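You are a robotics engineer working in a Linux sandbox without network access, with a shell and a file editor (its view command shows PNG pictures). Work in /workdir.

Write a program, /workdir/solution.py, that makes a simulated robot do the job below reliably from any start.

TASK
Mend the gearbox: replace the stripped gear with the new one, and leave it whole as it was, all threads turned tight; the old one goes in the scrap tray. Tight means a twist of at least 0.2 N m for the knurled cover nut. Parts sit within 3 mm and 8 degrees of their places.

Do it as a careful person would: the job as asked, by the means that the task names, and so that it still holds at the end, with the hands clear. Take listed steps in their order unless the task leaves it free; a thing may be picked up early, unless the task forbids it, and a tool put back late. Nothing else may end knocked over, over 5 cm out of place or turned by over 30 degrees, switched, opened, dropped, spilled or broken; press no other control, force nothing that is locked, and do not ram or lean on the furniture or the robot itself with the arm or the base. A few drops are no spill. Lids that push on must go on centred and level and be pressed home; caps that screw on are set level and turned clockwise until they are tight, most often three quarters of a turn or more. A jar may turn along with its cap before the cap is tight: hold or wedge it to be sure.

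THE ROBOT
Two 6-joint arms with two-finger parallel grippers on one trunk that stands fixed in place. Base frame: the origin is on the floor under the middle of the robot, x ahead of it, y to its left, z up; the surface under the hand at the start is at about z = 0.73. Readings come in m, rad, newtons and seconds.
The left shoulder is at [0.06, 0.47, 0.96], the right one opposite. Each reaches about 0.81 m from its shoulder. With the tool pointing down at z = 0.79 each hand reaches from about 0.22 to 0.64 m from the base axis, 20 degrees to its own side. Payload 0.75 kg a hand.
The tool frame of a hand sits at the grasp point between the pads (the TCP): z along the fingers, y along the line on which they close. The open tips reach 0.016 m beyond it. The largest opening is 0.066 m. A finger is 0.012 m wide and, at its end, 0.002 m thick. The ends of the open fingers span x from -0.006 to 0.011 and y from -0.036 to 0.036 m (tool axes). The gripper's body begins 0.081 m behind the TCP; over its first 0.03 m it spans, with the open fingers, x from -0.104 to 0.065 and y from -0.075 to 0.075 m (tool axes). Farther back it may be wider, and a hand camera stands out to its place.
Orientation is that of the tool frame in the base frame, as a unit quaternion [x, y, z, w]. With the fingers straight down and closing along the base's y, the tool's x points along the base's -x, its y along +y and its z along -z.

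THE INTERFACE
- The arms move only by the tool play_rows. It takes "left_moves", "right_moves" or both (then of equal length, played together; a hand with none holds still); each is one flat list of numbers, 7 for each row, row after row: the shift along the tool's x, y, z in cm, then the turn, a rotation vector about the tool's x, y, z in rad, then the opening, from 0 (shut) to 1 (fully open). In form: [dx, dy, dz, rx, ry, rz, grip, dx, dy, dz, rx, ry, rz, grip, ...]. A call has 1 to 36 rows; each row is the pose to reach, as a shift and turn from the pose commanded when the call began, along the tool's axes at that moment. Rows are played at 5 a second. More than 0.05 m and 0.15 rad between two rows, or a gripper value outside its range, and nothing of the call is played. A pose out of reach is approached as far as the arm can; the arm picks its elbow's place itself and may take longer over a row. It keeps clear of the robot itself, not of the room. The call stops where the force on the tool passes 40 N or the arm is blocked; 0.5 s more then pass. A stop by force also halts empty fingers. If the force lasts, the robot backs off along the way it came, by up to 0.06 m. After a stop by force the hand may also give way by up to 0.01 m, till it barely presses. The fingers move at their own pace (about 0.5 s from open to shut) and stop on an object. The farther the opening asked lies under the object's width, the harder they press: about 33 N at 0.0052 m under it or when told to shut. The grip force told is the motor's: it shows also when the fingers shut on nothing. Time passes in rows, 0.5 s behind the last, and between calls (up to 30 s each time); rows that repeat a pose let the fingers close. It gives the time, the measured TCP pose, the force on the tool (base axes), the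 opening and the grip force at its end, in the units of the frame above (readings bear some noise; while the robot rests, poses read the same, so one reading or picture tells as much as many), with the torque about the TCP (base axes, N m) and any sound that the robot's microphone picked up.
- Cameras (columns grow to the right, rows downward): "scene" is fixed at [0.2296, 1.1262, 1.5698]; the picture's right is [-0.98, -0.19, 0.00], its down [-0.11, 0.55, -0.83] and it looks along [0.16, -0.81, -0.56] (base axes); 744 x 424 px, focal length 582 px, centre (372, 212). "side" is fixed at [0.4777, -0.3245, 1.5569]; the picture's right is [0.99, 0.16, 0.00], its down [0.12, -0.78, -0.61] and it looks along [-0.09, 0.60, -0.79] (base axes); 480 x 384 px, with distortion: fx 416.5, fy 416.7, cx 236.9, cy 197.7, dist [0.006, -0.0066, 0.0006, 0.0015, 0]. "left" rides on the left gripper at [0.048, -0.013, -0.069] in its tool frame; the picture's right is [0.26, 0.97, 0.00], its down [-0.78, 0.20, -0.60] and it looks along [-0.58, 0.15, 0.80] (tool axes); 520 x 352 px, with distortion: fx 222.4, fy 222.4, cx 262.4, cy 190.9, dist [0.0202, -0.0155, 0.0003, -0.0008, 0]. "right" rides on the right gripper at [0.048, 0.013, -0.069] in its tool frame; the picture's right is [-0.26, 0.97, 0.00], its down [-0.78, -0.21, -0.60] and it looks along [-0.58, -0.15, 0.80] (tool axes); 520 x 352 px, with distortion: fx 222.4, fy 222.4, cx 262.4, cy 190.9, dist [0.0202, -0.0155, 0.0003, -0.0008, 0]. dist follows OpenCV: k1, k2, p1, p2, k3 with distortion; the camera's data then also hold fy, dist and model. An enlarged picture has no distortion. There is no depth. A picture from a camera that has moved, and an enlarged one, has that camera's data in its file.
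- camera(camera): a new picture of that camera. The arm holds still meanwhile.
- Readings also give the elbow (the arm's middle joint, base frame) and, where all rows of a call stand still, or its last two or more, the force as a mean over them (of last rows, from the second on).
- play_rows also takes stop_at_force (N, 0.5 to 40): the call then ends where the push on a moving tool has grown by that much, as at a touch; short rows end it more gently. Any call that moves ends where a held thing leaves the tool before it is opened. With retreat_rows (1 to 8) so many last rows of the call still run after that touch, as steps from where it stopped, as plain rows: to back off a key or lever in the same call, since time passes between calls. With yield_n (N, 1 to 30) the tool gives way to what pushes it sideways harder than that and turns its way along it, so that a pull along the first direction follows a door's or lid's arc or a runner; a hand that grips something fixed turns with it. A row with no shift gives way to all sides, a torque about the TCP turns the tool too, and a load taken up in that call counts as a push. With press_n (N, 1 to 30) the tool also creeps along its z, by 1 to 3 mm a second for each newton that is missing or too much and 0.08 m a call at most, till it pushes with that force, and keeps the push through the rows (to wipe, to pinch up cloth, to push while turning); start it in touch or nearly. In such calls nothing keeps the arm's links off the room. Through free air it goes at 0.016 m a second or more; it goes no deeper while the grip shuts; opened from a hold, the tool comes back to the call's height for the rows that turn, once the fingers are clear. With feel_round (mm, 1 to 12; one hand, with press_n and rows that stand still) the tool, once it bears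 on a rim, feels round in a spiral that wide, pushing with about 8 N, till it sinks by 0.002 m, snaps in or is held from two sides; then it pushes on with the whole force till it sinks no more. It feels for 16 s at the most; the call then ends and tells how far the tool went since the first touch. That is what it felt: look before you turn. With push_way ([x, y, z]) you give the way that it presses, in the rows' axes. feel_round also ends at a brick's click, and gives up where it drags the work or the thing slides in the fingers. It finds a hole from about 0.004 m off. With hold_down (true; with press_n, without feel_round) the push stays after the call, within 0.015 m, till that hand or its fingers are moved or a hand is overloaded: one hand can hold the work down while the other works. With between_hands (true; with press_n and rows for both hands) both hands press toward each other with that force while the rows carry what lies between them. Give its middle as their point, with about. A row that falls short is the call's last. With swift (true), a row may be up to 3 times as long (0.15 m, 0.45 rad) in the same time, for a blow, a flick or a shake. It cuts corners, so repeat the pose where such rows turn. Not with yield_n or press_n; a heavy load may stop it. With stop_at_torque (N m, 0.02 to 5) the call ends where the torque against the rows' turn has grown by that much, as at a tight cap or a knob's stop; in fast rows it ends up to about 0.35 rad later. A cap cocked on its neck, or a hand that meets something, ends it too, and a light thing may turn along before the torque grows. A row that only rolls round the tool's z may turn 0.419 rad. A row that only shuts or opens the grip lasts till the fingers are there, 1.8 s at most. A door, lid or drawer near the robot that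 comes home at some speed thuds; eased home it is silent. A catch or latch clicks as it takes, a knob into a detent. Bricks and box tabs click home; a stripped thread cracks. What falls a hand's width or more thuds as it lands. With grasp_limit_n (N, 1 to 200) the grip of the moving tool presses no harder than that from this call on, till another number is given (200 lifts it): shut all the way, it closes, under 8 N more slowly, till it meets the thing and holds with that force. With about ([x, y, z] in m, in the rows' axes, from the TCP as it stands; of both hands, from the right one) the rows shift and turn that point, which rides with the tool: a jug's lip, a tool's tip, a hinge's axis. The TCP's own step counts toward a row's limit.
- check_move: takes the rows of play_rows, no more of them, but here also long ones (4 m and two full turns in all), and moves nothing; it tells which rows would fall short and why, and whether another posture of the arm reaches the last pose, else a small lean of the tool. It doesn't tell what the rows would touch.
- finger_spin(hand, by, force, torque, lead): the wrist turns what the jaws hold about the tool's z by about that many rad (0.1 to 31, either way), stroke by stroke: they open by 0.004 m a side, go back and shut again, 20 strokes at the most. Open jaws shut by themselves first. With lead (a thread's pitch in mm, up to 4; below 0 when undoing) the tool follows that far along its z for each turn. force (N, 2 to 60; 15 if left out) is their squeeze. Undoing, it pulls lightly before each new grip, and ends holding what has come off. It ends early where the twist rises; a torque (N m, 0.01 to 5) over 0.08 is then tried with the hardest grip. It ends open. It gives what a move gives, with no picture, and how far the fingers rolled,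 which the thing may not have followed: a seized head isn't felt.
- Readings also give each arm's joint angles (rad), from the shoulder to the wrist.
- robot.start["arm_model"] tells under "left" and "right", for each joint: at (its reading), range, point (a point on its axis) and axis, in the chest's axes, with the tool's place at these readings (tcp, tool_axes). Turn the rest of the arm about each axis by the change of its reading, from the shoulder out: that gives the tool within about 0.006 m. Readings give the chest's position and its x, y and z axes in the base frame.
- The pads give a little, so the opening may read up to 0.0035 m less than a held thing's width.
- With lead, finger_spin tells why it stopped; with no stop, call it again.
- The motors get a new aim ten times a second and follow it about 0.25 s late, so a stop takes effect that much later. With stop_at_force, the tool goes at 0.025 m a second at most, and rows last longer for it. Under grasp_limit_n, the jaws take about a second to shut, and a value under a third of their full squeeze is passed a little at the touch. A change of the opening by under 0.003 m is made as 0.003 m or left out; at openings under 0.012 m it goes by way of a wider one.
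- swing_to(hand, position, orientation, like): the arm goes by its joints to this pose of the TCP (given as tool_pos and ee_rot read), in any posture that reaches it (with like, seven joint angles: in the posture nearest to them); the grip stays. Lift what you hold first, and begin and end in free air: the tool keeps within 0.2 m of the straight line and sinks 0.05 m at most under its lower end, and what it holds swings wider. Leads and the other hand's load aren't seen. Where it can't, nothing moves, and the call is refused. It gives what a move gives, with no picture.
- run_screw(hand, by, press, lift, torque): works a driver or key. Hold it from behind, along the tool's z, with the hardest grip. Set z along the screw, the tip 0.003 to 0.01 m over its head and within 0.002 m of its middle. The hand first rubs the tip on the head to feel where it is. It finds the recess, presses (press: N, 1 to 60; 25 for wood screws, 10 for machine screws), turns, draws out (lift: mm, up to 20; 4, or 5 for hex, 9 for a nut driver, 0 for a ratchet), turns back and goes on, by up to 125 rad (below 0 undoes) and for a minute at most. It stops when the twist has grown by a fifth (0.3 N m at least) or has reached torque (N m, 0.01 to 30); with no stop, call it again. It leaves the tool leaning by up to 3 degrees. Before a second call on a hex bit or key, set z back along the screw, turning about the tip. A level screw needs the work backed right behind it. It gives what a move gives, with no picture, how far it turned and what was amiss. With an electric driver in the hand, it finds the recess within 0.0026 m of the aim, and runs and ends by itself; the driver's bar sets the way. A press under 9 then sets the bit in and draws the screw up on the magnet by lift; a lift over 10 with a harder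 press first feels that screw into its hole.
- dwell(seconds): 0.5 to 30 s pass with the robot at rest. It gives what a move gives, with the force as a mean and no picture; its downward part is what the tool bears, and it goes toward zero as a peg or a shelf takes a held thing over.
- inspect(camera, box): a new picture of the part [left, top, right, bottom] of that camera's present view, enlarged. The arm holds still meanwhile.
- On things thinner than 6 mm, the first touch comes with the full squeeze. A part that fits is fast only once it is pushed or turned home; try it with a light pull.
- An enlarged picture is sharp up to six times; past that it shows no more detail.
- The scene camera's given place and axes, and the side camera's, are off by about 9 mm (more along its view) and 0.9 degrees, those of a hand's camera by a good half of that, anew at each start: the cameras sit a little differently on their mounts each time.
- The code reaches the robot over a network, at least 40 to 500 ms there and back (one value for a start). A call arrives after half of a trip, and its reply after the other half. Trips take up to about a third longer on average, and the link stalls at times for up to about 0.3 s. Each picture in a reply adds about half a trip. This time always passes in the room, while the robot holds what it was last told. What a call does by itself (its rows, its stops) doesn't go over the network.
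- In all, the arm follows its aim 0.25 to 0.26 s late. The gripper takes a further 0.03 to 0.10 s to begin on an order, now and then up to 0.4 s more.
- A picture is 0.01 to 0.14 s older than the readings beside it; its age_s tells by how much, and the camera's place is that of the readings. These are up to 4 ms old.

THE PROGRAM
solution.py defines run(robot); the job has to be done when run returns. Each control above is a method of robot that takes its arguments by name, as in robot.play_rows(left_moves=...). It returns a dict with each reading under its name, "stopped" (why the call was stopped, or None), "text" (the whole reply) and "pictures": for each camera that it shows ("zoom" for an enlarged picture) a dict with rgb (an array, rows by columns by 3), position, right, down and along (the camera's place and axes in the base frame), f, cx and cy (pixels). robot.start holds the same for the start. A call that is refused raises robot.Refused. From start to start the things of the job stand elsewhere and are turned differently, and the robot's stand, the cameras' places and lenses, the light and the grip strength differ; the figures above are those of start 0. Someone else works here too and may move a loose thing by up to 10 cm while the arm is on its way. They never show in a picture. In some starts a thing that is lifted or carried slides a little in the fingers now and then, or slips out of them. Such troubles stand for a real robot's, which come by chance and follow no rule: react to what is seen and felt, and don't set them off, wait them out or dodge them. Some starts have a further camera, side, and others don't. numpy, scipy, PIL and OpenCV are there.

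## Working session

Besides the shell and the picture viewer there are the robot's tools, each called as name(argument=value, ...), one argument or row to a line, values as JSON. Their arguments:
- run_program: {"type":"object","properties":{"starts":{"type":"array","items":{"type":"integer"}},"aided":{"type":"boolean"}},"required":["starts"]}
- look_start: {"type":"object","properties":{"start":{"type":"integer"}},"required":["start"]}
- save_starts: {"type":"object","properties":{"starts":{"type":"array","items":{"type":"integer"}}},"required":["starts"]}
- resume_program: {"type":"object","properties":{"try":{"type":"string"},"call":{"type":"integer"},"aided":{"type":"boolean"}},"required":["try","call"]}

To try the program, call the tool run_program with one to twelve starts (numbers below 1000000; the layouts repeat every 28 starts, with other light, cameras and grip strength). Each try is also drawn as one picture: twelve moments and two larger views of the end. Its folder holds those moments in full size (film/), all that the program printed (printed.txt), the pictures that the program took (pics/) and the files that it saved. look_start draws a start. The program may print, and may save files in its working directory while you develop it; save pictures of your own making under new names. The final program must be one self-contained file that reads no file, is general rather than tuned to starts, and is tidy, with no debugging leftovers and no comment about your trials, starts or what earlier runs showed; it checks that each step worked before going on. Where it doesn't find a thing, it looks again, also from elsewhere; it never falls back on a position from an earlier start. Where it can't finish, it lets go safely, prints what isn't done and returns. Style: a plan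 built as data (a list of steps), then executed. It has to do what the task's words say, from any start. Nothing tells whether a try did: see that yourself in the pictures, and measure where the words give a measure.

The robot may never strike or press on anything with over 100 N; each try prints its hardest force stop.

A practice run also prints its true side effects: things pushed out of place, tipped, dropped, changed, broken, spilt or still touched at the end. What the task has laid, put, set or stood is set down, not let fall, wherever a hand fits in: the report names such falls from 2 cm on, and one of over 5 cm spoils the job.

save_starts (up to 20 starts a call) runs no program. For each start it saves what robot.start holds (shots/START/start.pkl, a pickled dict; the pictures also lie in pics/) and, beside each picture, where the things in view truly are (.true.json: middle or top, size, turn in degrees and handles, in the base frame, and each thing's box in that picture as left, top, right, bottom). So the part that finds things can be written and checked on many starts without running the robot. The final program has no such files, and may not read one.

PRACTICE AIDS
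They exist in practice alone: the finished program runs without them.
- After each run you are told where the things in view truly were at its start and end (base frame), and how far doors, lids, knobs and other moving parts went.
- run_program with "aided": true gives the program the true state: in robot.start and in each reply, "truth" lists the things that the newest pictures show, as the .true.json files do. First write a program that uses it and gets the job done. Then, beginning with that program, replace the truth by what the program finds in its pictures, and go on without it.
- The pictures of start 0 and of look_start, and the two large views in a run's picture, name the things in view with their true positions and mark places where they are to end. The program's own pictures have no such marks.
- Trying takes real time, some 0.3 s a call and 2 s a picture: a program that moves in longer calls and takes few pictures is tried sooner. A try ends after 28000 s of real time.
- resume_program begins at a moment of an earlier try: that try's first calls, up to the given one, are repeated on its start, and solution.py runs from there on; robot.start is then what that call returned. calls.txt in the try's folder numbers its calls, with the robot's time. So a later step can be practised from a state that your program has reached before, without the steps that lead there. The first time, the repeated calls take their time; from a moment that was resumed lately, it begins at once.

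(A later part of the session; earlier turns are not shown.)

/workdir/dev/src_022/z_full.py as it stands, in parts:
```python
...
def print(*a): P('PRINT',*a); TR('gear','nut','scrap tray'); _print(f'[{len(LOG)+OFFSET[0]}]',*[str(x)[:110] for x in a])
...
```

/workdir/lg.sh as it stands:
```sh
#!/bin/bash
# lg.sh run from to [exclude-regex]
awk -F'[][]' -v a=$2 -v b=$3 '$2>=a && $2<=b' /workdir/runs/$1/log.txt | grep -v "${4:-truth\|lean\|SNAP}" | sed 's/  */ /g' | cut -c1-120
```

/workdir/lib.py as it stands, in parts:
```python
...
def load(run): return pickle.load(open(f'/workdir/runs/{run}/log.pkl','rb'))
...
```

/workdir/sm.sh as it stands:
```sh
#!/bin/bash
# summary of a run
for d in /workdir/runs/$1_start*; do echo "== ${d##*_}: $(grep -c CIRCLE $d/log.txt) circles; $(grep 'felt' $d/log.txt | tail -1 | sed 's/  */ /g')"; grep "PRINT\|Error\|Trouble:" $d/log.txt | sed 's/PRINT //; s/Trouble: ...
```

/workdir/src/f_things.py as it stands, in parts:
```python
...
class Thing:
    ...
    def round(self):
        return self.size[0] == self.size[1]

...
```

run_program(
  starts=[73,78,79,80,81,83,84,85,86,87,88,89],
  aided=true,
)

```text
start 73: the program ran to its end; ended at 955 s after 486 calls; force stops 0; side effects: none; picture: runs/023_start73/film.png
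truly, at the start (base frame, m): gearbox housing middle [0.449, 0.092, 0.783], turned -121.0 degrees; gear cover middle [0.449, 0.092, 0.81], turned -121.0 degrees; motor pinion middle [0.467, 0.123, 0.792], turned -121.0 degrees; new gear middle [0.354, -0.044, 0.755], turned -86.0 degrees; output gear middle [0.43, 0.061, 0.792], turned -121.0 degrees; knurled cover nut middle [0.449, 0.092, 0.821], turned -121.0 degrees; stripped gear middle [0.449, 0.092, 0.792], turned -121.0 degrees; scrap top [0.416, -0.145, 0.746], turned -86.0 degrees; scrap tray middle [0.416, -0.145, 0.753], turned -86.0 degrees; grey project board middle [0.388, 0.104, 0.736], turned -86.0 degrees; servo horn pack middle [0.42, 0.52, 0.738], turned -12.0 degrees; gearbox leaflet middle [0.744, -0.041, 0.863], turned -103.0 degrees
truly, at the end (base frame, m): gearbox housing middle [0.448, 0.092, 0.783], turned -122.0 degrees; gear cover middle [0.448, 0.092, 0.81], turned -122.0 degrees; motor pinion middle [0.467, 0.123, 0.792], turned -122.0 degrees; new gear middle [0.448, 0.092, 0.792], turned -105.0 degrees; output gear middle [0.429, 0.061, 0.792], turned -101.0 degrees; knurled cover nut middle [0.448, 0.092, 0.821], turned -98.0 degrees; stripped gear middle [0.418, -0.146, 0.759], turned 131.0 degrees; scrap top [0.417, -0.145, 0.746], turned -86.0 degrees; servo horn pack middle [0.42, 0.52, 0.738], turned -12.0 degrees; brown mailer right inner wall middle [0.347, 0.616, 0.731], turned to 0.0 degrees (shut 90.0, open 0.0); brown mailer right wall top middle [0.347, 0.65, 0.731], turned to 0.0 degrees (shut 90.0, open 0.0); boxed gyro board middle [0.5, 0.585, 0.738], turned -96.0 degrees; brown mailer right outer wall middle [0.347, 0.685, 0.731], turned to -0.0 degrees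 (shut 90.0, open 0.0); brown mailer right front ear middle [0.26, 0.695, 0.731], turned to -0.0 degrees (shut 90.0, open 0.0); scrap tray middle [0.417, -0.145, 0.753], turned -86.0 degrees; brown mailer right back ear middle [0.434, 0.695, 0.731], turned to 0.0 degrees (shut 90.0, open 0.0)
truly, parts that move: brown mailer right inner wall turns from 90 (shut) to 0 (open) degrees: 0 at the start, 0 to 0 on the way, 0 at the end; brown mailer right wall top turns from 90 (shut) to 0 (open) degrees: 0 at the start, 0 to 0 on the way, 0 at the end; brown mailer right outer wall turns from 90 (shut) to 0 (open) degrees: -0 at the start, -0 to -0 on the way, -0 at the end; brown mailer right front ear turns from 90 (shut) to 0 (open) degrees: -0 at the start, -0 to -0 on the way, -0 at the end; brown mailer right back ear turns from 90 (shut) to 0 (open) degrees: 0 at the start, 0 to 0 on the way, 0 at the end; brown mailer right lid wing turns from 90 (shut) to 0 (open) degrees: 0 at the start, 0 to 0 on the way, 0 at the end
[486] The gearbox is mended.

start 78: the program ran to its end; ended at 1037 s after 531 calls; force stops 0; side effects: none; picture: runs/023_start78/film.png
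truly, at the start (base frame, m): gearbox housing middle [0.402, 0.206, 0.783], turned -89.0 degrees; gear cover middle [0.402, 0.206, 0.81], turned -89.0 degrees; motor pinion middle [0.401, 0.242, 0.792], turned -89.0 degrees; new gear middle [0.382, 0.05, 0.755], turned 79.0 degrees; output gear middle [0.403, 0.17, 0.792], turned -89.0 degrees; knurled cover nut middle [0.402, 0.206, 0.821], turned -89.0 degrees; stripped gear middle [0.402, 0.206, 0.792], turned -89.0 degrees; scrap top [0.33, -0.125, 0.746], turned -92.0 degrees; scrap tray middle [0.33, -0.125, 0.753], turned -92.0 degrees; grey project board middle [0.327, 0.125, 0.736], turned -92.0 degrees; servo horn pack middle [0.37, 0.62, 0.738], turned -12.0 degrees; boxed gyro board middle [0.45, 0.685, 0.738], turned -96.0 degrees; gearbox leaflet middle [0.676, 0.183, 0.863], turned -81.0 degrees; brown mailer right inner wall middle [0.297, 0.716, 0.731], turned to 0.0 degrees (shut 90.0, open 0.0); brown mailer right wall top middle [0.297, 0.75, 0.731], turned to 0.0 degrees (shut 90.0, open 0.0)
truly, at the end (base frame, m): gearbox housing middle [0.401, 0.205, 0.783], turned -90.0 degrees; gear cover middle [0.401, 0.205, 0.81], turned -91.0 degrees; motor pinion middle [0.401, 0.241, 0.792], turned -87.0 degrees; new gear middle [0.401, 0.205, 0.792], turned 72.0 degrees; output gear middle [0.401, 0.169, 0.792], turned -66.0 degrees; knurled cover nut middle [0.401, 0.205, 0.821], turned -69.0 degrees; stripped gear middle [0.333, -0.123, 0.759], turned 156.0 degrees; scrap top [0.33, -0.125, 0.746], turned -92.0 degrees; servo horn pack middle [0.37, 0.62, 0.738], turned -12.0 degrees; red plug middle [0.484, -0.56, 0.735], turned 90.0 degrees; yellow plug middle [0.476, -0.616, 0.735],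 turned 90.0 degrees; scrap tray middle [0.33, -0.125, 0.753], turned -92.0 degrees; brown mailer right inner wall middle [0.297, 0.716, 0.731], turned to 0.0 degrees (shut 90.0, open 0.0); grey project board middle [0.328, 0.124, 0.736], turned -92.0 degrees; boxed gyro board middle [0.45, 0.685, 0.738], turned -96.0 degrees; blue plug middle [0.468, -0.672, 0.735], turned 90.0 degrees
truly, parts that move: brown mailer right inner wall turns from 90 (shut) to 0 (open) degrees: 0 at the start, 0 to 0 on the way, 0 at the end; brown mailer right wall top turns from 90 (shut) to 0 (open) degrees: 0 at the start, 0 to 0 on the way, 0 at the end; brown mailer right outer wall turns from 90 (shut) to 0 (open) degrees: -0 at the start, -0 to -0 on the way, -0 at the end
[531] The gearbox is mended.

start 79: the program ran to its end; ended at 1088 s after 543 calls; force stops 0; side effects: none; picture: runs/023_start79/film.png
truly, at the start (base frame, m): gearbox housing middle [0.336, 0.202, 0.783], turned -93.0 degrees; gear cover middle [0.336, 0.202, 0.81], turned -93.0 degrees; motor pinion middle [0.338, 0.238, 0.792], turned -93.0 degrees; new gear middle [0.415, 0.002, 0.755], turned -114.0 degrees; output gear middle [0.334, 0.166, 0.792], turned -93.0 degrees; knurled cover nut middle [0.336, 0.202, 0.821], turned -93.0 degrees; stripped gear middle [0.336, 0.202, 0.792], turned -93.0 degrees; scrap top [0.367, -0.138, 0.746], turned -86.0 degrees; grey project board middle [0.341, 0.111, 0.736], turned -86.0 degrees; scrap tray middle [0.367, -0.138, 0.753], turned -86.0 degrees; servo horn pack middle [0.37, 0.57, 0.738], turned -12.0 degrees; boxed gyro board middle [0.45, 0.635, 0.738], turned -96.0 degrees; brown mailer right inner wall middle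 [0.297, 0.666, 0.731], turned to 0.0 degrees (shut 90.0, open 0.0); gearbox leaflet middle [0.659, 0.066, 0.863], turned -91.0 degrees; brown mailer right wall top middle [0.297, 0.7, 0.731], turned to 0.0 degrees (shut 90.0, open 0.0)
truly, at the end (base frame, m): gearbox housing middle [0.336, 0.201, 0.783], turned -93.0 degrees; gear cover middle [0.337, 0.2, 0.81], turned -94.0 degrees; motor pinion middle [0.339, 0.237, 0.792], turned -68.0 degrees; new gear middle [0.336, 0.2, 0.792], turned -64.0 degrees; output gear middle [0.334, 0.164, 0.792], turned -76.0 degrees; knurled cover nut middle [0.336, 0.201, 0.821], turned -82.0 degrees; stripped gear middle [0.367, -0.137, 0.759], turned 46.0 degrees; scrap top [0.367, -0.138, 0.746], turned -86.0 degrees; servo horn pack middle [0.37, 0.57, 0.738], turned -12.0 degrees; brown mailer right inner wall middle [0.297, 0.666, 0.731], turned to 0.0 degrees (shut 90.0, open 0.0); boxed gyro board middle [0.45, 0.635, 0.738], turned -96.0 degrees; red plug middle [0.484, -0.61, 0.735], turned 90.0 degrees; brown mailer right wall top middle [0.297, 0.7, 0.731], turned to 0.0 degrees (shut 90.0, open 0.0); scrap tray middle [0.367, -0.138, 0.753], turned -86.0 degrees; grey project board middle [0.342, 0.111, 0.736], turned -87.0 degrees; brown mailer right outer wall middle [0.297, 0.735, 0.731], turned to -0.0 degrees (shut 90.0, open 0.0)
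truly, parts that move: brown mailer right inner wall turns from 90 (shut) to 0 (open) degrees: 0 at the start, 0 to 0 on the way, 0 at the end; brown mailer right wall top turns from 90 (shut) to 0 (open) degrees: 0 at the start, 0 to 0 on the way, 0 at the end; brown mailer right outer wall turns from 90 (shut) to 0 (open) degrees: -0 at the start, -0 to -0 on the way, -0 at the end; brown mailer right back ear turns from 90 (shut) to 0 (open) degrees: 0 at the start, 0 to 0 on the way, 0 at the end; brown mailer right lid wing turns from 90 (shut) to 0 (open) degrees: 0 at the start, 0 to 0 on the way, 0 at the end
[229] Trouble: the right hand cannot reach [0.379 0.08  0.869]
[543] The gearbox is mended.

start 80: the program ran to its end; ended at 927 s after 492 calls; force stops 0; side effects: none; picture: runs/023_start80/film.png
truly, at the start (base frame, m): gearbox housing middle [0.384, 0.082, 0.783], turned -125.0 degrees; gear cover middle [0.384, 0.082, 0.81], turned -125.0 degrees; motor pinion middle [0.405, 0.112, 0.792], turned -125.0 degrees; new gear middle [0.33, -0.059, 0.755], turned 69.0 degrees; output gear middle [0.363, 0.053, 0.792], turned -125.0 degrees; knurled cover nut middle [0.384, 0.082, 0.821], turned -125.0 degrees; stripped gear middle [0.384, 0.082, 0.792], turned -125.0 degrees; scrap top [0.364, -0.233, 0.746], turned -89.0 degrees; scrap tray middle [0.364, -0.233, 0.753], turned -89.0 degrees; grey project board middle [0.349, 0.017, 0.736], turned -89.0 degrees; gearbox leaflet middle [0.703, -0.025, 0.863], turned -84.0 degrees; servo horn pack middle [0.37, 0.52, 0.738], turned -12.0 degrees
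truly, at the end (base frame, m): gearbox housing middle [0.381, 0.083, 0.783], turned -128.0 degrees; gear cover middle [0.382, 0.082, 0.81], turned -128.0 degrees; motor pinion middle [0.404, 0.111, 0.792], turned -122.0 degrees; new gear middle [0.381, 0.083, 0.792], turned 62.0 degrees; output gear middle [0.359, 0.054, 0.792], turned -115.0 degrees; knurled cover nut middle [0.381, 0.083, 0.821], turned -121.0 degrees; stripped gear middle [0.363, -0.236, 0.759], turned -53.0 degrees; scrap top [0.364, -0.233, 0.746], turned -89.0 degrees; servo horn pack middle [0.37, 0.52, 0.738], turned -12.0 degrees; scrap tray middle [0.364, -0.233, 0.753], turned -89.0 degrees; brown mailer right inner wall middle [0.297, 0.616, 0.731], turned to 0.0 degrees (shut 90.0, open 0.0); brown mailer right wall top middle [0.297, 0.65, 0.731], turned to 0.0 degrees (shut 90.0, open 0.0); boxed gyro board middle [0.45, 0.585, 0.738], turned -96.0 degrees; brown mailer right outer wall middle [0.297, 0.685, 0.731], turned to -0.0 degrees (shut 90.0, open 0.0); brown mailer right front ear middle [0.21, 0.695, 0.731], turned to -0.0 degrees (shut 90.0, open 0.0); brown mailer right back ear middle [0.384, 0.695, 0.731], turned to 0.0 degrees (shut 90.0, open 0.0)
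truly, parts that move: brown mailer right inner wall turns from 90 (shut) to 0 (open) degrees: 0 at the start, 0 to 0 on the way, 0 at the end; brown mailer right wall top turns from 90 (shut) to 0 (open) degrees: 0 at the start, 0 to 0 on the way, 0 at the end; brown mailer right outer wall turns from 90 (shut) to 0 (open) degrees: -0 at the start, -0 to -0 on the way, -0 at the end; brown mailer right front ear turns from 90 (shut) to 0 (open) degrees: -0 at the start, -0 to -0 on the way, -0 at the end; brown mailer right back ear turns from 90 (shut) to 0 (open) degrees: 0 at the start, 0 to 0 on the way, 0 at the end
[492] The gearbox is mended.

start 81: the program ran to its end; ended at 1147 s after 597 calls; force stops 0; side effects: none; picture: runs/023_start81/film.png
truly, at the start (base frame, m): gearbox housing middle [0.337, 0.173, 0.783], turned -137.0 degrees; gear cover middle [0.337, 0.173, 0.81], turned -137.0 degrees; motor pinion middle [0.363, 0.198, 0.792], turned -137.0 degrees; new gear middle [0.306, -0.05, 0.755], turned -147.0 degrees; output gear middle [0.311, 0.149, 0.792], turned -137.0 degrees; knurled cover nut middle [0.337, 0.173, 0.821], turned -137.0 degrees; stripped gear middle [0.337, 0.173, 0.792], turned -137.0 degrees; scrap top [0.329, -0.177, 0.746], turned -94.0 degrees; grey project board middle [0.338, 0.073, 0.736], turned -94.0 degrees; scrap tray middle [0.329, -0.177, 0.753], turned -94.0 degrees; servo horn pack middle [0.37, 0.57, 0.738], turned -12.0 degrees; boxed gyro board middle [0.45, 0.635, 0.738], turned -96.0 degrees; gearbox leaflet middle [0.661, 0.018, 0.863], turned -85.0 degrees; brown mailer right inner wall middle [0.297, 0.666, 0.731], turned to 0.0 degrees (shut 90.0, open 0.0); brown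 mailer right wall top middle [0.297, 0.7, 0.731], turned to 0.0 degrees (shut 90.0, open 0.0); brown mailer right back ear middle [0.384, 0.745, 0.731], turned to 0.0 degrees (shut 90.0, open 0.0)
truly, at the end (base frame, m): gearbox housing middle [0.338, 0.172, 0.783], turned -137.0 degrees; gear cover middle [0.338, 0.172, 0.81], turned -137.0 degrees; motor pinion middle [0.365, 0.196, 0.792], turned -128.0 degrees; new gear middle [0.338, 0.172, 0.792], turned -129.0 degrees; output gear middle [0.312, 0.147, 0.792], turned -125.0 degrees; knurled cover nut middle [0.338, 0.172, 0.821], turned -158.0 degrees; stripped gear middle [0.334, -0.172, 0.759], turned 155.0 degrees; scrap top [0.33, -0.177, 0.746], turned -94.0 degrees; servo horn pack middle [0.37, 0.57, 0.738], turned -12.0 degrees; scrap tray middle [0.33, -0.177, 0.753], turned -94.0 degrees; brown mailer right inner wall middle [0.297, 0.666, 0.731], turned to 0.0 degrees (shut 90.0, open 0.0); boxed gyro board middle [0.45, 0.635, 0.738], turned -96.0 degrees; red plug middle [0.484, -0.61, 0.735], turned 90.0 degrees; brown mailer right wall top middle [0.297, 0.7, 0.731], turned to 0.0 degrees (shut 90.0, open 0.0); yellow plug middle [0.476, -0.666, 0.735], turned 90.0 degrees; brown mailer right outer wall middle [0.297, 0.735, 0.731], turned to -0.0 degrees (shut 90.0, open 0.0)
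truly, parts that move: brown mailer right inner wall turns from 90 (shut) to 0 (open) degrees: 0 at the start, 0 to 0 on the way, 0 at the end; brown mailer right wall top turns from 90 (shut) to 0 (open) degrees: 0 at the start, 0 to 0 on the way, 0 at the end; brown mailer right back ear turns from 90 (shut) to 0 (open) degrees: 0 at the start, 0 to 0 on the way, 0 at the end; brown mailer right outer wall turns from 90 (shut) to 0 (open) degrees: -0 at the start, -0 to -0 on the way, -0 at the end
[177] Trouble: the left hand stopped: stopped in row 7 (left hand): the held thing left the tool; the commanded pose
[253] Trouble: the stripped gear is not where it was
[597] The gearbox is mended.

start 83: the program ran to its end; ended at 1031 s after 534 calls; force stops 0; side effects: none; picture: runs/023_start83/film.png
truly, at the start (base frame, m): gearbox housing middle [0.42, 0.089, 0.783], turned -130.0 degrees; gear cover middle [0.42, 0.089, 0.81], turned -130.0 degrees; motor pinion middle [0.443, 0.117, 0.792], turned -130.0 degrees; new gear middle [0.43, -0.086, 0.755], turned 51.0 degrees; output gear middle [0.397, 0.061, 0.792], turned -130.0 degrees; knurled cover nut middle [0.42, 0.089, 0.821], turned -130.0 degrees; stripped gear middle [0.42, 0.089, 0.792], turned -130.0 degrees; scrap top [0.454, -0.2, 0.746], turned -166.0 degrees; grey project board middle [0.442, 0.001, 0.736], turned -89.0 degrees; scrap tray middle [0.454, -0.2, 0.753], turned -166.0 degrees
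truly, at the end (base frame, m): gearbox housing middle [0.421, 0.089, 0.783], turned -130.0 degrees; gear cover middle [0.421, 0.088, 0.81], turned -130.0 degrees; motor pinion middle [0.444, 0.116, 0.792], turned -107.0 degrees; new gear middle [0.421, 0.088, 0.792], turned -7.0 degrees; output gear middle [0.398, 0.061, 0.792], turned -147.0 degrees; knurled cover nut middle [0.421, 0.089, 0.821], turned -151.0 degrees; stripped gear middle [0.456, -0.199, 0.759], turned -69.0 degrees; scrap top [0.454, -0.201, 0.746], turned -166.0 degrees; servo horn pack middle [0.47, 0.47, 0.738], turned -12.0 degrees; brown mailer right inner wall middle [0.397, 0.566, 0.731], turned to 0.0 degrees (shut 90.0, open 0.0); brown mailer right wall top middle [0.397, 0.6, 0.731], turned to 0.0 degrees (shut 90.0, open 0.0); brown mailer right front ear middle [0.31, 0.645, 0.731], turned to -0.0 degrees (shut 90.0, open 0.0); brown mailer right outer wall middle [0.397, 0.635, 0.731], turned to -0.0 degrees (shut 90.0, open 0.0); scrap tray middle [0.454, -0.201, 0.753], turned -166.0 degrees; brown mailer right back ear middle [0.484, 0.645, 0.731], turned to 0.0 degrees (shut 90.0, open 0.0)
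truly, parts that move: brown mailer right inner wall turns from 90 (shut) to 0 (open) degrees: 0 at the start, 0 to 0 on the way, 0 at the end; brown mailer right wall top turns from 90 (shut) to 0 (open) degrees: 0 at the start, 0 to 0 on the way, 0 at the end; brown mailer right front ear turns from 90 (shut) to 0 (open) degrees: -0 at the start, -0 to -0 on the way, -0 at the end; brown mailer right outer wall turns from 90 (shut) to 0 (open) degrees: -0 at the start, -0 to -0 on the way, -0 at the end; brown mailer right back ear turns from 90 (shut) to 0 (open) degrees: 0 at the start, 0 to 0 on the way, 0 at the end; brown mailer right lid wing turns from 90 (shut) to 0 (open) degrees: 0 at the start, 0 to 0 on the way, 0 at the end
[534] The gearbox is mended.

start 84: the program ran to its end; ended at 928 s after 477 calls; force stops 0; side effects: none; picture: runs/023_start84/film.png
truly, at the start (base frame, m): gearbox housing middle [0.387, 0.246, 0.783], turned -117.0 degrees; gear cover middle [0.387, 0.246, 0.81], turned -117.0 degrees; motor pinion middle [0.403, 0.278, 0.792], turned -117.0 degrees; new gear middle [0.4, 0.11, 0.755], turned -79.0 degrees; output gear middle [0.371, 0.214, 0.792], turned -117.0 degrees; knurled cover nut middle [0.387, 0.246, 0.821], turned -117.0 degrees; stripped gear middle [0.387, 0.246, 0.792], turned -117.0 degrees; scrap top [0.433, -0.005, 0.746], turned 132.0 degrees; scrap tray middle [0.433, -0.005, 0.753], turned 132.0 degrees; grey project board middle [0.439, 0.17, 0.736], turned -93.0 degrees; servo horn pack middle [0.47, 0.62, 0.738], turned -12.0 degrees
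truly, at the end (base frame, m): gearbox housing middle [0.387, 0.246, 0.783], turned -119.0 degrees; gear cover middle [0.387, 0.245, 0.81], turned -119.0 degrees; motor pinion middle [0.405, 0.277, 0.792], turned -118.0 degrees; new gear middle [0.387, 0.246, 0.792], turned -180.0 degrees; output gear middle [0.37, 0.214, 0.792], turned -148.0 degrees; knurled cover nut middle [0.387, 0.246, 0.821], turned -145.0 degrees; stripped gear middle [0.435, -0.009, 0.759], turned -133.0 degrees; scrap top [0.434, -0.005, 0.746], turned 132.0 degrees; servo horn pack middle [0.47, 0.62, 0.738], turned -12.0 degrees; grey project board middle [0.44, 0.17, 0.736], turned -93.0 degrees; brown mailer right inner wall middle [0.397, 0.716, 0.731], turned to 0.0 degrees (shut 90.0, open 0.0)
truly, parts that move: brown mailer right inner wall turns from 90 (shut) to 0 (open) degrees: 0 at the start, 0 to 0 on the way, 0 at the end; brown mailer right wall top turns from 90 (shut) to 0 (open) degrees: 0 at the start, 0 to 0 on the way, 0 at the end; brown mailer right outer wall turns from 90 (shut) to 0 (open) degrees: -0 at the start, -0 to -0 on the way, -0 at the end; brown mailer right back ear turns from 90 (shut) to 0 (open) degrees: 0 at the start, 0 to 0 on the way, 0 at the end
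[477] The gearbox is mended.

start 85: the program ran to its end; ended at 1018 s after 491 calls; force stops 0; side effects: none; picture: runs/023_start85/film.png
truly, at the start (base frame, m): gearbox housing middle [0.324, 0.142, 0.783], turned -122.0 degrees; gear cover middle [0.324, 0.142, 0.81], turned -122.0 degrees; motor pinion middle [0.344, 0.173, 0.792], turned -122.0 degrees; new gear middle [0.434, 0.201, 0.755], turned 179.0 degrees; output gear middle [0.305, 0.112, 0.792], turned -122.0 degrees; knurled cover nut middle [0.324, 0.142, 0.821], turned -122.0 degrees; stripped gear middle [0.324, 0.142, 0.792], turned -122.0 degrees; scrap top [0.35, -0.052, 0.746], turned -86.0 degrees; scrap tray middle [0.35, -0.052, 0.753], turned -86.0 degrees; grey project board middle [0.397, 0.152, 0.736], turned -92.0 degrees; servo horn pack middle [0.42, 0.57, 0.738], turned -12.0 degrees; gearbox leaflet middle [0.71, 0.025, 0.863], turned -89.0 degrees; boxed gyro board middle [0.5, 0.635, 0.738], turned -96.0 degrees; brown mailer right inner wall middle [0.347, 0.666, 0.731], turned to 0.0 degrees (shut 90.0, open 0.0); brown mailer right wall top middle [0.347, 0.7, 0.731], turned to 0.0 degrees (shut 90.0, open 0.0)
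truly, at the end (base frame, m): gearbox housing middle [0.325, 0.142, 0.783], turned -123.0 degrees; gear cover middle [0.325, 0.142, 0.81], turned -123.0 degrees; motor pinion middle [0.345, 0.172, 0.792], turned -123.0 degrees; new gear middle [0.325, 0.142, 0.792], turned -48.0 degrees; output gear middle [0.306, 0.111, 0.792], turned -145.0 degrees; knurled cover nut middle [0.325, 0.142, 0.821], turned -124.0 degrees; stripped gear middle [0.353, -0.051, 0.759], turned -169.0 degrees; scrap top [0.351, -0.053, 0.746], turned -86.0 degrees; servo horn pack middle [0.42, 0.57, 0.738], turned -12.0 degrees; brown mailer right inner wall middle [0.347, 0.666, 0.731], turned to 0.0 degrees (shut 90.0, open 0.0); grey project board middle [0.398, 0.152, 0.736], turned -92.0 degrees; brown mailer right wall top middle [0.347, 0.7, 0.731], turned to 0.0 degrees (shut 90.0, open 0.0); boxed gyro board middle [0.5, 0.635, 0.738], turned -96.0 degrees; red plug middle [0.534, -0.61, 0.735], turned 90.0 degrees
truly, parts that move: brown mailer right inner wall turns from 90 (shut) to 0 (open) degrees: 0 at the start, 0 to 0 on the way, 0 at the end; brown mailer right wall top turns from 90 (shut) to 0 (open) degrees: 0 at the start, 0 to 0 on the way, 0 at the end; brown mailer right outer wall turns from 90 (shut) to 0 (open) degrees: -0 at the start, -0 to -0 on the way, -0 at the end; brown mailer right back ear turns from 90 (shut) to 0 (open) degrees: 0 at the start, 0 to 0 on the way, 0 at the end; brown mailer right lid wing turns from 90 (shut) to 0 (open) degrees: 0 at the start, 0 to 0 on the way, 0 at the end; brown mailer right front ear turns from 90 (shut) to 0 (open) degrees: -0 at the start, -0 to -0 on the way, -0 at the end
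[441] Trouble: the left hand stopped: stopped in row 35 (left hand): the held thing left the tool; the commanded pos
[491] The gearbox is mended.

start 86: the program ran to its end; ended at 1061 s after 505 calls; force stops 0; side effects: none; picture: runs/023_start86/film.png
truly, at the start (base frame, m): gearbox housing middle [0.41, 0.143, 0.783], turned -96.0 degrees; gear cover middle [0.41, 0.143, 0.81], turned -96.0 degrees; motor pinion middle [0.413, 0.179, 0.792], turned -96.0 degrees; new gear middle [0.285, 0.19, 0.755], turned 78.0 degrees; output gear middle [0.406, 0.107, 0.792], turned -96.0 degrees; knurled cover nut middle [0.41, 0.143, 0.821], turned -96.0 degrees; stripped gear middle [0.41, 0.143, 0.792], turned -96.0 degrees; scrap top [0.352, -0.115, 0.746], turned -92.0 degrees; scrap tray middle [0.352, -0.115, 0.753], turned -92.0 degrees; grey project board middle [0.351, 0.136, 0.736], turned -92.0 degrees; gearbox leaflet middle [0.648, 0.165, 0.863], turned -88.0 degrees; servo horn pack middle [0.37, 0.62, 0.738], turned -12.0 degrees; boxed gyro board middle [0.45, 0.685, 0.738], turned -96.0 degrees
truly, at the end (base frame, m): gearbox housing middle [0.41, 0.143, 0.783], turned -95.0 degrees; gear cover middle [0.411, 0.143, 0.81], turned -96.0 degrees; motor pinion middle [0.414, 0.179, 0.792], turned -95.0 degrees; new gear middle [0.411, 0.143, 0.792], turned 128.0 degrees; output gear middle [0.407, 0.107, 0.792], turned -116.0 degrees; knurled cover nut middle [0.41, 0.143, 0.821], turned -76.0 degrees; stripped gear middle [0.35, -0.113, 0.759], turned -110.0 degrees; scrap top [0.352, -0.115, 0.746], turned -92.0 degrees; servo horn pack middle [0.37, 0.62, 0.738], turned -12.0 degrees; red plug middle [0.484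, -0.56, 0.735], turned 90.0 degrees; yellow plug middle [0.476, -0.616, 0.735], turned 90.0 degrees; grey project board middle [0.352, 0.135, 0.736], turned -92.0 degrees; scrap tray middle [0.352, -0.115, 0.753], turned -92.0 degrees; brown mailer right inner wall middle [0.297, 0.716, 0.731], turned to 0.0 degrees (shut 90.0, open 0.0); boxed gyro board middle [0.45, 0.685, 0.738], turned -96.0 degrees; blue plug middle [0.467, -0.672, 0.735], turned 90.0 degrees
truly, parts that move: brown mailer right inner wall turns from 90 (shut) to 0 (open) degrees: 0 at the start, 0 to 0 on the way, 0 at the end; brown mailer right wall top turns from 90 (shut) to 0 (open) degrees: 0 at the start, 0 to 0 on the way, 0 at the end
[505] The gearbox is mended.

start 87: the program ran to its end; ended at 1067 s after 523 calls; force stops 0; side effects: none; picture: runs/023_start87/film.png
truly, at the start (base frame, m): gearbox housing middle [0.436, 0.083, 0.783], turned -89.0 degrees; gear cover middle [0.436, 0.083, 0.81], turned -89.0 degrees; motor pinion middle [0.435, 0.119, 0.792], turned -89.0 degrees; new gear middle [0.518, -0.037, 0.755], turned 143.0 degrees; output gear middle [0.437, 0.048, 0.792], turned -89.0 degrees; knurled cover nut middle [0.436, 0.083, 0.821], turned -89.0 degrees; stripped gear middle [0.436, 0.083, 0.792], turned -89.0 degrees; scrap top [0.59, -0.142, 0.746], turned 148.0 degrees; scrap tray middle [0.59, -0.142, 0.753], turned 148.0 degrees; grey project board middle [0.45, 0.026, 0.736], turned -41.0 degrees; servo horn pack middle [0.141, 0.382, 0.738], turned 33.0 degrees; gearbox leaflet middle [0.749, 0.211, 0.863], turned -46.0 degrees
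truly, at the end (base frame, m): gearbox housing middle [0.434, 0.082, 0.783], turned -91.0 degrees; gear cover middle [0.434, 0.082, 0.81], turned -91.0 degrees; motor pinion middle [0.434, 0.118, 0.792], turned -64.0 degrees; new gear middle [0.433, 0.082, 0.792], turned 88.0 degrees; output gear middle [0.433, 0.046, 0.792], turned -73.0 degrees; knurled cover nut middle [0.434, 0.082, 0.821], turned -82.0 degrees; stripped gear middle [0.592, -0.143, 0.759], turned -115.0 degrees; scrap top [0.591, -0.142, 0.746], turned 148.0 degrees; servo horn pack middle [0.141, 0.382, 0.738], turned 33.0 degrees; boxed gyro board middle [0.152, 0.484, 0.738], turned -51.0 degrees
[523] The gearbox is mended.

start 88: the program ran to its end; ended at 915 s after 470 calls; force stops 0; side effects: none; picture: runs/023_start88/film.png
truly, at the start (base frame, m): gearbox housing middle [0.372, 0.192, 0.783], turned -63.0 degrees; gear cover middle [0.372, 0.192, 0.81], turned -63.0 degrees; motor pinion middle [0.356, 0.224, 0.792], turned -63.0 degrees; new gear middle [0.417, 0.034, 0.755], turned 45.0 degrees; output gear middle [0.389, 0.16, 0.792], turned -63.0 degrees; knurled cover nut middle [0.372, 0.192, 0.821], turned -63.0 degrees; stripped gear middle [0.372, 0.192, 0.792], turned -63.0 degrees; scrap top [0.375, -0.112, 0.746], turned -91.0 degrees; grey project board middle [0.367, 0.138, 0.736], turned -91.0 degrees; scrap tray middle [0.375, -0.112, 0.753], turned -91.0 degrees; servo horn pack middle [0.42, 0.57, 0.738], turned -12.0 degrees; gearbox leaflet middle [0.689, -0.021, 0.863], turned -89.0 degrees; brown mailer right inner wall middle [0.347, 0.666, 0.731], turned to 0.0 degrees (shut 90.0, open 0.0); boxed gyro board middle [0.5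, 0.635, 0.738], turned -96.0 degrees; brown mailer right wall top middle [0.347, 0.7, 0.731], turned to 0.0 degrees (shut 90.0, open 0.0); brown mailer right outer wall middle [0.347, 0.735, 0.731], turned to -0.0 degrees (shut 90.0, open 0.0)
truly, at the end (base frame, m): gearbox housing middle [0.373, 0.192, 0.783], turned -63.0 degrees; gear cover middle [0.373, 0.192, 0.81], turned -63.0 degrees; motor pinion middle [0.356, 0.224, 0.792], turned -62.0 degrees; new gear middle [0.373, 0.192, 0.792], turned 71.0 degrees; output gear middle [0.389, 0.16, 0.792], turned -84.0 degrees; knurled cover nut middle [0.373, 0.192, 0.821], turned 9.0 degrees; stripped gear middle [0.373, -0.111, 0.759], turned -171.0 degrees; scrap top [0.375, -0.113, 0.746], turned -91.0 degrees; servo horn pack middle [0.42, 0.57, 0.738], turned -12.0 degrees; brown mailer right inner wall middle [0.347, 0.666, 0.731], turned to 0.0 degrees (shut 90.0, open 0.0); grey project board middle [0.368, 0.137, 0.736], turned -91.0 degrees; brown mailer right wall top middle [0.347, 0.7, 0.731], turned to 0.0 degrees (shut 90.0, open 0.0); boxed gyro board middle [0.5, 0.635, 0.738], turned -96.0 degrees; scrap tray middle [0.375, -0.113, 0.753], turned -91.0 degrees; red plug middle [0.534, -0.61, 0.735], turned 90.0 degrees
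truly, parts that move: brown mailer right inner wall turns from 90 (shut) to 0 (open) degrees: 0 at the start, 0 to 0 on the way, 0 at the end; brown mailer right wall top turns from 90 (shut) to 0 (open) degrees: 0 at the start, 0 to 0 on the way, 0 at the end; brown mailer right outer wall turns from 90 (shut) to 0 (open) degrees: -0 at the start, -0 to -0 on the way, -0 at the end; brown mailer right back ear turns from 90 (shut) to 0 (open) degrees: 0 at the start, 0 to 0 on the way, 0 at the end; brown mailer right lid wing turns from 90 (shut) to 0 (open) degrees: 0 at the start, 0 to 0 on the way, 0 at the end; brown mailer right front ear turns from 90 (shut) to 0 (open) degrees: -0 at the start, -0 to -0 on the way, -0 at the end
[470] The gearbox is mended.

start 89: the program ran to its end; ended at 961 s after 502 calls; force stops 0; side effects: none; picture: runs/023_start89/film.png
truly, at the start (base frame, m): gearbox housing middle [0.308, 0.145, 0.783], turned -97.0 degrees; gear cover middle [0.308, 0.145, 0.81], turned -97.0 degrees; motor pinion middle [0.313, 0.181, 0.792], turned -97.0 degrees; new gear middle [0.282, -0.131, 0.755], turned 7.0 degrees; output gear middle [0.304, 0.11, 0.792], turned -97.0 degrees; knurled cover nut middle [0.308, 0.145, 0.821], turned -97.0 degrees; stripped gear middle [0.308, 0.145, 0.792], turned -97.0 degrees; scrap top [0.404, -0.036, 0.746], turned -65.0 degrees; scrap tray middle [0.404, -0.036, 0.753], turned -65.0 degrees; grey project board middle [0.336, 0.092, 0.736], turned -88.0 degrees; gearbox leaflet middle [0.633, 0.236, 0.863], turned -89.0 degrees; servo horn pack middle [0.37, 0.62, 0.738], turned -12.0 degrees
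truly, at the end (base frame, m): gearbox housing middle [0.309, 0.145, 0.783], turned -97.0 degrees; gear cover middle [0.308, 0.145, 0.81], turned -97.0 degrees; motor pinion middle [0.313, 0.18, 0.792], turned -97.0 degrees; new gear middle [0.308, 0.145, 0.792], turned -22.0 degrees; output gear middle [0.304, 0.109, 0.792], turned -74.0 degrees; knurled cover nut middle [0.309, 0.145, 0.821], turned -54.0 degrees; stripped gear middle [0.405, -0.035, 0.759], turned -144.0 degrees; scrap top [0.404, -0.036, 0.746], turned -65.0 degrees; servo horn pack middle [0.37, 0.62, 0.738], turned -12.0 degrees; red plug middle [0.484, -0.56, 0.735], turned 90.0 degrees; yellow plug middle [0.476, -0.616, 0.735], turned 90.0 degrees; brown mailer right inner wall middle [0.297, 0.716, 0.731], turned to 0.0 degrees (shut 90.0, open 0.0); boxed gyro board middle [0.45, 0.685, 0.738], turned -96.0 degrees; blue plug middle [0.468, -0.672, 0.735], turned 90.0 degrees
truly, parts that move: brown mailer right inner wall turns from 90 (shut) to 0 (open) degrees: 0 at the start, 0 to 0 on the way, 0 at the end; brown mailer right wall top turns from 90 (shut) to 0 (open) degrees: 0 at the start, 0 to 0 on the way, 0 at the end
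[502] The gearbox is mended.
```

```bash
cd /workdir; ./sm.sh 023; ./lg.sh 023_start79 215 245 | grep -v "fit \|settled" | head -30; echo; ./lg.sh 023_start85 425 460 | head -50
```

```text
== start73: 0 circles; [478] felt -0.0 [0.2 0.2 0.26 0.28 0.34 0.38]
[486] The gearbox is mended.
== start78: 0 circles; [522] felt 0.01 [0.16 0.12 0.18 0.2 0.2 0.28 0.29 0.36]
[531] The gearbox is mended.
== start79: 2 circles; [534] felt 0.02 [0.2 0.27 0.36 0.29]
[229] the right hand cannot reach [0.379 0.08  0.869]
[543] The gearbox is mended.
== start80: 1 circles; [484] felt 0.01 [0.3 0.42 0.42]
[492] The gearbox is mended.
== start81: 1 circles; [588] felt -0.04 [0.3 0.35 0.44]
[177] the left hand stopped: stopped in row 7 (left hand): the held thing left the tool; t
[253] the stripped gear is not where it was
[597] The gearbox is mended.
== start83: 0 circles; [525] felt -0.0 [0.27 0.29 0.25 0.27 0.23 0.14 0.17 0.25 0.25 0.31 0.32 0.41]
[534] The gearbox is mended.
== start84: 0 circles; [468] felt -0.04 [0.24 0.28 0.36 0.36]
[477] The gearbox is mended.
== start85: 0 circles; [483] felt 0.08 [0.21 0.39 0.28 0.26]
[441] the left hand stopped: stopped in row 35 (left hand): the held thing left the tool; 
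[491] The gearbox is mended.
== start86: 0 circles; [496] felt 0.04 [0.2 0.33 0.29 0.24 0.12 0.14 0.1 0.27 0.34 0.41]
[505] The gearbox is mended.
== start87: 3 circles; [514] felt 0.01 [0.25 0.24 0.2 0.12 0.21 0.26 0.36 0.37]
[523] The gearbox is mended.
== start88: 1 circles; [461] felt 0.05 [0.3 0.3 0.3]
[470] The gearbox is mended.
== start89: 0 circles; [493] felt -0.01 [0.15 0.2 0.36 0.37]
[502] The gearbox is mended.
[215] carry z 10.0 err [ 0.3 -0.4 -0.9] tilt 0.1 gap 13.3
[216] carry z 3.0 err [-1.7 1.8 -0.4] tilt 0.1 gap 13.3
[217] carry z -1.0 err [0.2 0.1 1. ] tilt 0.2 gap 13.3
[218] carry z -4.0 err [ 0.1 -1. 3.9] tilt 0.5 gap 13.3
[223] GRASP stripped gear right [361.6 57.5 778.5] yaw -117.0 tilt 10.0
[229] PRINT Trouble: the right hand cannot reach [0.379 0.08 0.869]
[229] GRASP stripped gear right [377.6 78.3 779.3] yaw -121.8 tilt 20.0
[240] closed 13.3 at [12.8 0.3 36.2] tiltxy [-20.4 0.1]
[241] carry z 10.0 err [0.3 0.8 1.4] tilt 0.4 gap 13.3
[242] carry z 20.0 err [-0.1 0.4 1.6] tilt 0.3 gap 13.3
[243] grip [12. -0.1 36.5] tiltxy [-20.3 0. ]
[243] STOP tray [ 360.8 -133.5 746. ] yaw 29.8 tilt 0.0

[425] twist 0.045 tz 0.03 roll 0.46 gap 37.4
[426] twist 0.045 tz 0.11 roll 0.42 gap 37.4
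[427] settled [ 0.5 -0.4 0. ]
[428] closed 24.6 at [ 4.5 -0.4 22. ] tiltxy [-0.1 0.1]
[429] twist 0.045 tz 0.11 roll 0.39 gap 24.6
[430] twist 0.045 tz 0.0 roll 0.34 gap 24.6
[431] twist 0.045 tz -0.01 roll 0.30 gap 24.6
[432] twist 0.045 tz 0.0 roll 0.25 gap 24.6
[433] twist 0.045 tz 0.09 roll 0.22 gap 24.6
[434] twist 0.045 tz -0.05 roll 0.17 gap 24.6
[434] felt 0.07 [ 0.04 -0.07 -0.08 -0.07 0.02 -0.12]
[437] fit nut q=0.89 [326.7 140.6 814. ] yaw 99.9 tilt 0.3
[438] settled [-0.1 0.2 -0. ]
[439] closed 24.6 at [ 1.2 -0.1 22.1] tiltxy [-0. -0.]
[441] !! {'stopped': 'stopped in row 35 (left hand): the held thing left the tool; the commanded pose is now the measure
[441] PRINT Trouble: the left hand stopped: stopped in row 35 (left hand): the held thing left the tool; the commanded p
[447] fit housing q=0.65 [328.9 140.9 741.8] yaw -124.5 tilt 0.5
[450] fit housing q=0.68 [328.3 141.7 741.6] yaw -124.7 tilt 0.3
[452] fit housing q=0.69 [327.6 141.2 741.9] yaw -124.6 tilt 0.1
[454] fit housing q=0.69 [327.7 141.3 742.4] yaw -124.6 tilt 0.2
[454] flange [ 0.5 -0.1 0. ] yaw 0.0 tilt 0.2
[456] fit housing q=0.70 [327.9 141.1 742.1] yaw -124.6 tilt 0.1
[457] fit nut q=0.94 [327.4 141.2 814. ] yaw 101.0 tilt 0.5
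```

```bash
cd /workdir && cat > t28.py <<'EOF'
import pickle,glob,sys,numpy as np
for run in sorted(glob.glob(sys.argv[1])):
    d=pickle.load(open(run+'/log.pkl','rb')); tr={t['name']:t for t in d['start'].get('truth') or []}
    seq=[];last=None
    for i,(n,kw,o,x) in enumerate(d['log']):
        for t in o.get('truth') or []: tr[t['name']]=t
        if 'motor pinion' in tr and 'gearbox housing' in tr:
            r=(tr['motor pinion']['yaw']-tr['gearbox housing']['yaw']+180)%360-180
            if last is None or abs(r-last)>5: seq.append((i+1,round(r))); last=r
    print(run[5:],round(r),seq[1:])
EOF
python3 t28.py 'runs/02[023]_start*'
```

```text
020_start28 1 []
020_start29 7 [(275, 6)]
020_start30 1 []
020_start31 -5 []
020_start32 0 []
020_start33 -1 []
020_start36 -3 []
020_start41 0 []
020_start44 0 []
020_start54 -7 [(210, -8)]
022_start63 1 []
022_start65 0 []
022_start66 30 [(280, 11), (282, 30)]
022_start67 -2 []
022_start68 0 []
022_start70 -7 [(225, -7)]
022_start71 0 []
022_start73 1 []
022_start74 -1 []
022_start76 0 []
022_start77 -4 []
022_start78 -1 []
023_start73 0 []
023_start78 3 []
023_start79 25 [(290, 24)]
023_start80 6 [(309, 6)]
023_start81 9 [(350, 6)]
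023_start83 23 [(318, 23)]
023_start84 1 []
023_start85 0 []
023_start86 0 []
023_start87 27 [(229, 15), (324, 26)]
023_start88 1 []
023_start89 0 []
```

```bash
cd /workdir && ./lg.sh 023_start79 278 292 | grep -v "settled" | head -30; echo; ./lg.sh 023_start83 305 320 | grep -v settled | head -30; echo; ./lg.sh 023_start87 212 230 | grep -v settled| head -30; echo; ./lg.sh 023_start87 305 326 | grep -v settled | head -30
```

```text
[280] fit housing q=0.83 [335.3 202.1 740.7] yaw -93.0 tilt 0.1
[281] fit motor pinion q=0.86 [336.9 238.4 779.1] yaw -93.0 tilt 0.1
[282] carry z 94.4 err [ 1.6 0.2 -0.4] tilt 0.2 gap 13.1
[283] fit new gear q=0.83 [336.6 202.5 836. ] yaw 64.4 tilt 0.2
[283] grip [ 6.7 0. 36.4] tiltxy [-10. 0.]
[284] fit housing q=0.84 [334.7 202.1 741.8] yaw -93.1 tilt 0.1
[286] carry z 78.6 err [-0.4 0.3 -0.2] tilt 0.2 gap 13.1
[287] carry z 68.4 err [-0.5 0.6 -0.4] tilt 0.2 gap 13.1
[288] carry z 58.0 err [-0.1 0.9 -0.7] tilt 0.2 gap 13.1
[289] carry z 48.0 err [ 0.1 0.9 -0.2] tilt 0.2 gap 13.1
[290] carry z 41.2 err [-1. 0.9 -0.7] tilt 0.2 gap 12.6
[291] carry z 36.5 err [-0.6 0.9 1.2] tilt 0.3 gap 12.6

[307] fit housing q=0.79 [421. 90. 740.6] yaw -129.7 tilt 0.2
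[308] fit motor pinion q=0.82 [443.6 118. 779.1] yaw -129.6 tilt 0.2
[309] carry z 94.4 err [ 0.6 -0.1 0.6] tilt 0.1 gap 13.1
[310] fit new gear q=0.85 [421.3 90. 837. ] yaw -32.2 tilt 0.4
[310] grip [ 2.3 0.1 35.5] tiltxy [ 0.2 -0.2]
[311] fit housing q=0.82 [420.6 90. 742.2] yaw -129.8 tilt 0.1
[313] carry z 78.6 err [ 0.4 -0.2 0.5] tilt 0.0 gap 13.1
[314] carry z 69.1 err [-0.5 0.4 0.6] tilt 0.1 gap 13.1
[315] carry z 59.7 err [-0.2 -0.4 -0.4] tilt 0.1 gap 13.1
[316] carry z 49.3 err [ 0.3 -0.4 -0.3] tilt 0.2 gap 13.1
[317] carry z 41.2 err [-0.2 -0. 0.5] tilt 0.2 gap 13.1
[318] carry z 36.5 err [ 0.6 -0.5 2.3] tilt 0.3 gap 12.6
[319] carry z 35.5 err [ 0.9 -0.8 1.9] tilt 0.3 gap 12.6

[212] fit output gear q=0.90 [363.5 230.8 742.1] yaw -105.6 tilt 0.3
[212] ==== step 7 put the stripped gear in the scrap tray t None
[212] GRASP stripped gear right [432.5 77.9 816.6] yaw -119.0 tilt 28.0
[216] fit housing q=0.79 [435.5 84.2 742.6] yaw -87.7 tilt 0.9
[222] fit stripped gear q=0.67 [434.9 85.5 779. ] yaw -94.2 tilt 0.1
[229] closed 12.5 at [14.9 -0. 35.1] tiltxy [-27.8 0.2]
[230] carry z 49.8 err [-0.1 0.8 -2.2] tilt 0.1 gap 12.5

[307] closed 13.3 at [ 2.7 -0.2 35.1] tiltxy [0. 0.1]
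[308] carry z 10.0 err [ 0.5 -0.5 -1.5] tilt 0.1 gap 13.1
[309] carry z 20.0 err [-0.4 0.6 -1.4] tilt 0.2 gap 13.1
[310] fit output gear q=0.93 [363.3 231.2 760.9] yaw -105.5 tilt 0.2
[310] grip [ 2.3 0.1 34.8] tiltxy [0.1 0.1]
[310] STOP seat [435.8 50. 779. ] yaw -57.2 tilt 0.0
[313] fit housing q=0.84 [434.4 79.2 741.5] yaw -89.2 tilt 0.4
[314] fit new gear q=0.81 [434.5 80.2 778.9] yaw -88.4 tilt 0.1
[315] carry z 89.4 err [ 0.5 -0.3 -1.6] tilt 0.2 gap 13.1
[316] fit output gear q=0.91 [435.3 43.7 829.8] yaw -55.6 tilt 0.2
[316] grip [ 2.3 0.1 34.8] tiltxy [ 0.1 -0. ]
[317] fit housing q=0.80 [433.9 80.2 743.6] yaw -89.1 tilt 0.1
[320] carry z 66.6 err [-0.2 0.3 1.5] tilt 0.2 gap 13.1
[321] carry z 58.1 err [-0. 0.2 -1.4] tilt 0.1 gap 13.1
[322] carry z 48.0 err [0. 0.1 0.7] tilt 0.2 gap 13.1
[323] carry z 41.2 err [0.1 0.1 0.4] tilt 0.3 gap 12.9
[324] carry z 36.5 err [ 0.2 0.8 -0.1] tilt 0.2 gap 12.9
```

```bash
cd /workdir && cat > t29.py <<'EOF'
import pickle,glob,sys,numpy as np
run,a,b=sys.argv[1],int(sys.argv[2]),int(sys.argv[3])
d=pickle.load(open('runs/'+run+'/log.pkl','rb'))
for i,(n,kw,o,x) in enumerate(d['log']):
    if a<=i+1<=b:
        tr={t['name']:t for t in o.get('truth') or []}
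        print(i+1,n,[(k[:6],tr[k]['yaw'],tr[k].get('tilt'),round(tr[k]['foot_top_z'][0]*1e3-742,1)) for k in sys.argv[4:] if k in tr],o.get('left_grip_width'),[k for k in o if 'sound' in k or 'heard' in k])
EOF
python3 t29.py 023_start79 284 293 'new gear' 'motor pinion'; python3 t29.py 023_start83 314 321 'new gear' 'motor pinion'; python3 t29.py 022_start66 276 284 'new gear' 'motor pinion' 'output gear';  python3 t29.py 023_start84 268 276 'new gear' 'motor pinion'
```

```text
284 inspect [('new ge', -49.0, 0, 93.0), ('motor ', -93.0, 0, 37.0)] None []
285 play_rows [('new ge', -49.0, 0, 86.0), ('motor ', -93.0, 0, 37.0)] 0.0131 []
286 play_rows [('new ge', -49.0, 0, 78.0), ('motor ', -93.0, 0, 37.0)] 0.0131 []
287 play_rows [('new ge', -49.0, 1, 67.0), ('motor ', -93.0, 0, 37.0)] 0.0131 []
288 play_rows [('new ge', -49.0, 1, 56.0), ('motor ', -93.0, 0, 37.0)] 0.0131 []
289 play_rows [('new ge', -50.0, 1, 46.0), ('motor ', -93.0, 0, 37.0)] 0.0131 []
290 play_rows [('new ge', -62.0, 0, 39.0), ('motor ', -69.0, 0, 37.0)] 0.0126 []
291 play_rows [('new ge', -62.0, 0, 37.0), ('motor ', -69.0, 0, 37.0)] 0.0126 []
292 play_rows [('new ge', -62.0, 0, 37.0), ('motor ', -69.0, 0, 37.0)] 0.0126 []
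293 play_rows [('new ge', -62.0, 0, 37.0), ('motor ', -69.0, 0, 37.0)] 0.0247 []
314 play_rows [('new ge', 5.0, 0, 69.0), ('motor ', -130.0, 0, 37.0)] 0.0131 []
315 play_rows [('new ge', 4.0, 0, 59.0), ('motor ', -130.0, 0, 37.0)] 0.0131 []
316 play_rows [('new ge', 4.0, 1, 48.0), ('motor ', -130.0, 0, 37.0)] 0.0131 []
317 play_rows [('new ge', 3.0, 0, 41.0), ('motor ', -129.0, 0, 37.0)] 0.0131 []
318 play_rows [('new ge', -7.0, 1, 38.0), ('motor ', -107.0, 0, 37.0)] 0.0126 []
319 play_rows [('new ge', -7.0, 1, 37.0), ('motor ', -107.0, 0, 37.0)] 0.0126 []
320 play_rows [('new ge', -7.0, 1, 37.0), ('motor ', -107.0, 0, 37.0)] 0.0126 []
321 play_rows [('new ge', -7.0, 0, 37.0), ('motor ', -107.0, 0, 37.0)] 0.0246 []
276 play_rows [('new ge', 77.0, 0, 68.0), ('motor ', -133.0, 0, 37.0), ('output', -114.0, 0, 0.0)] 0.0132 []
277 play_rows [('new ge', 77.0, 1, 57.0), ('motor ', -133.0, 0, 37.0), ('output', -114.0, 0, 0.0)] 0.0132 []
278 play_rows [('new ge', 77.0, 0, 45.0), ('motor ', -133.0, 0, 37.0), ('output', -114.0, 0, 0.0)] 0.0132 []
279 play_rows [('new ge', 75.0, 0, 41.0), ('motor ', -132.0, 0, 37.0), ('output', -114.0, 0, 0.0)] 0.0132 []
280 play_rows [('new ge', 70.0, 0, 37.0), ('motor ', -122.0, 0, 37.0), ('output', -114.0, 0, 0.0)] 0.013 []
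281 play_rows [('new ge', 70.0, 0, 37.0), ('motor ', -122.0, 0, 37.0), ('output', -114.0, 0, 0.0)] 0.013 []
282 play_rows [('new ge', 63.0, 0, 37.0), ('motor ', -103.0, 0, 37.0), ('output', -114.0, 0, 0.0)] 0.0248 []
283 play_rows [('new ge', 63.0, 0, 37.0), ('motor ', -103.0, 0, 37.0), ('output', -114.0, 0, 0.0)] 0.0248 []
284 play_rows [('new ge', 63.0, 0, 37.0), ('motor ', -103.0, 0, 37.0), ('output', -114.0, 0, 0.0)] 0.0655 []
268 play_rows [('new ge', -178.0, 0, 37.0), ('motor ', -117.0, 0, 37.0)] 0.066 []
269 inspect [('new ge', -178.0, 0, 37.0), ('motor ', -117.0, 0, 37.0)] None []
270 play_rows [('new ge', -178.0, 0, 37.0), ('motor ', -117.0, 0, 37.0)] 0.066 []
271 play_rows [('new ge', -178.0, 0, 37.0), ('motor ', -117.0, 0, 37.0)] 0.0254 []
272 play_rows [('new ge', -178.0, 0, 37.0), ('motor ', -117.0, 0, 37.0)] 0.0254 []
273 inspect [('new ge', -178.0, 0, 37.0), ('motor ', -117.0, 0, 37.0)] None []
274 play_rows [('new ge', -178.0, 0, 37.0), ('motor ', -117.0, 0, 37.0)] 0.0254 []
275 play_rows [('new ge', -178.0, 0, 37.0), ('motor ', -117.0, 0, 37.0)] 0.0254 []
276 play_rows [('new ge', -178.0, 0, 37.0), ('motor ', -117.0, 0, 37.0)] 0.0132 []
```

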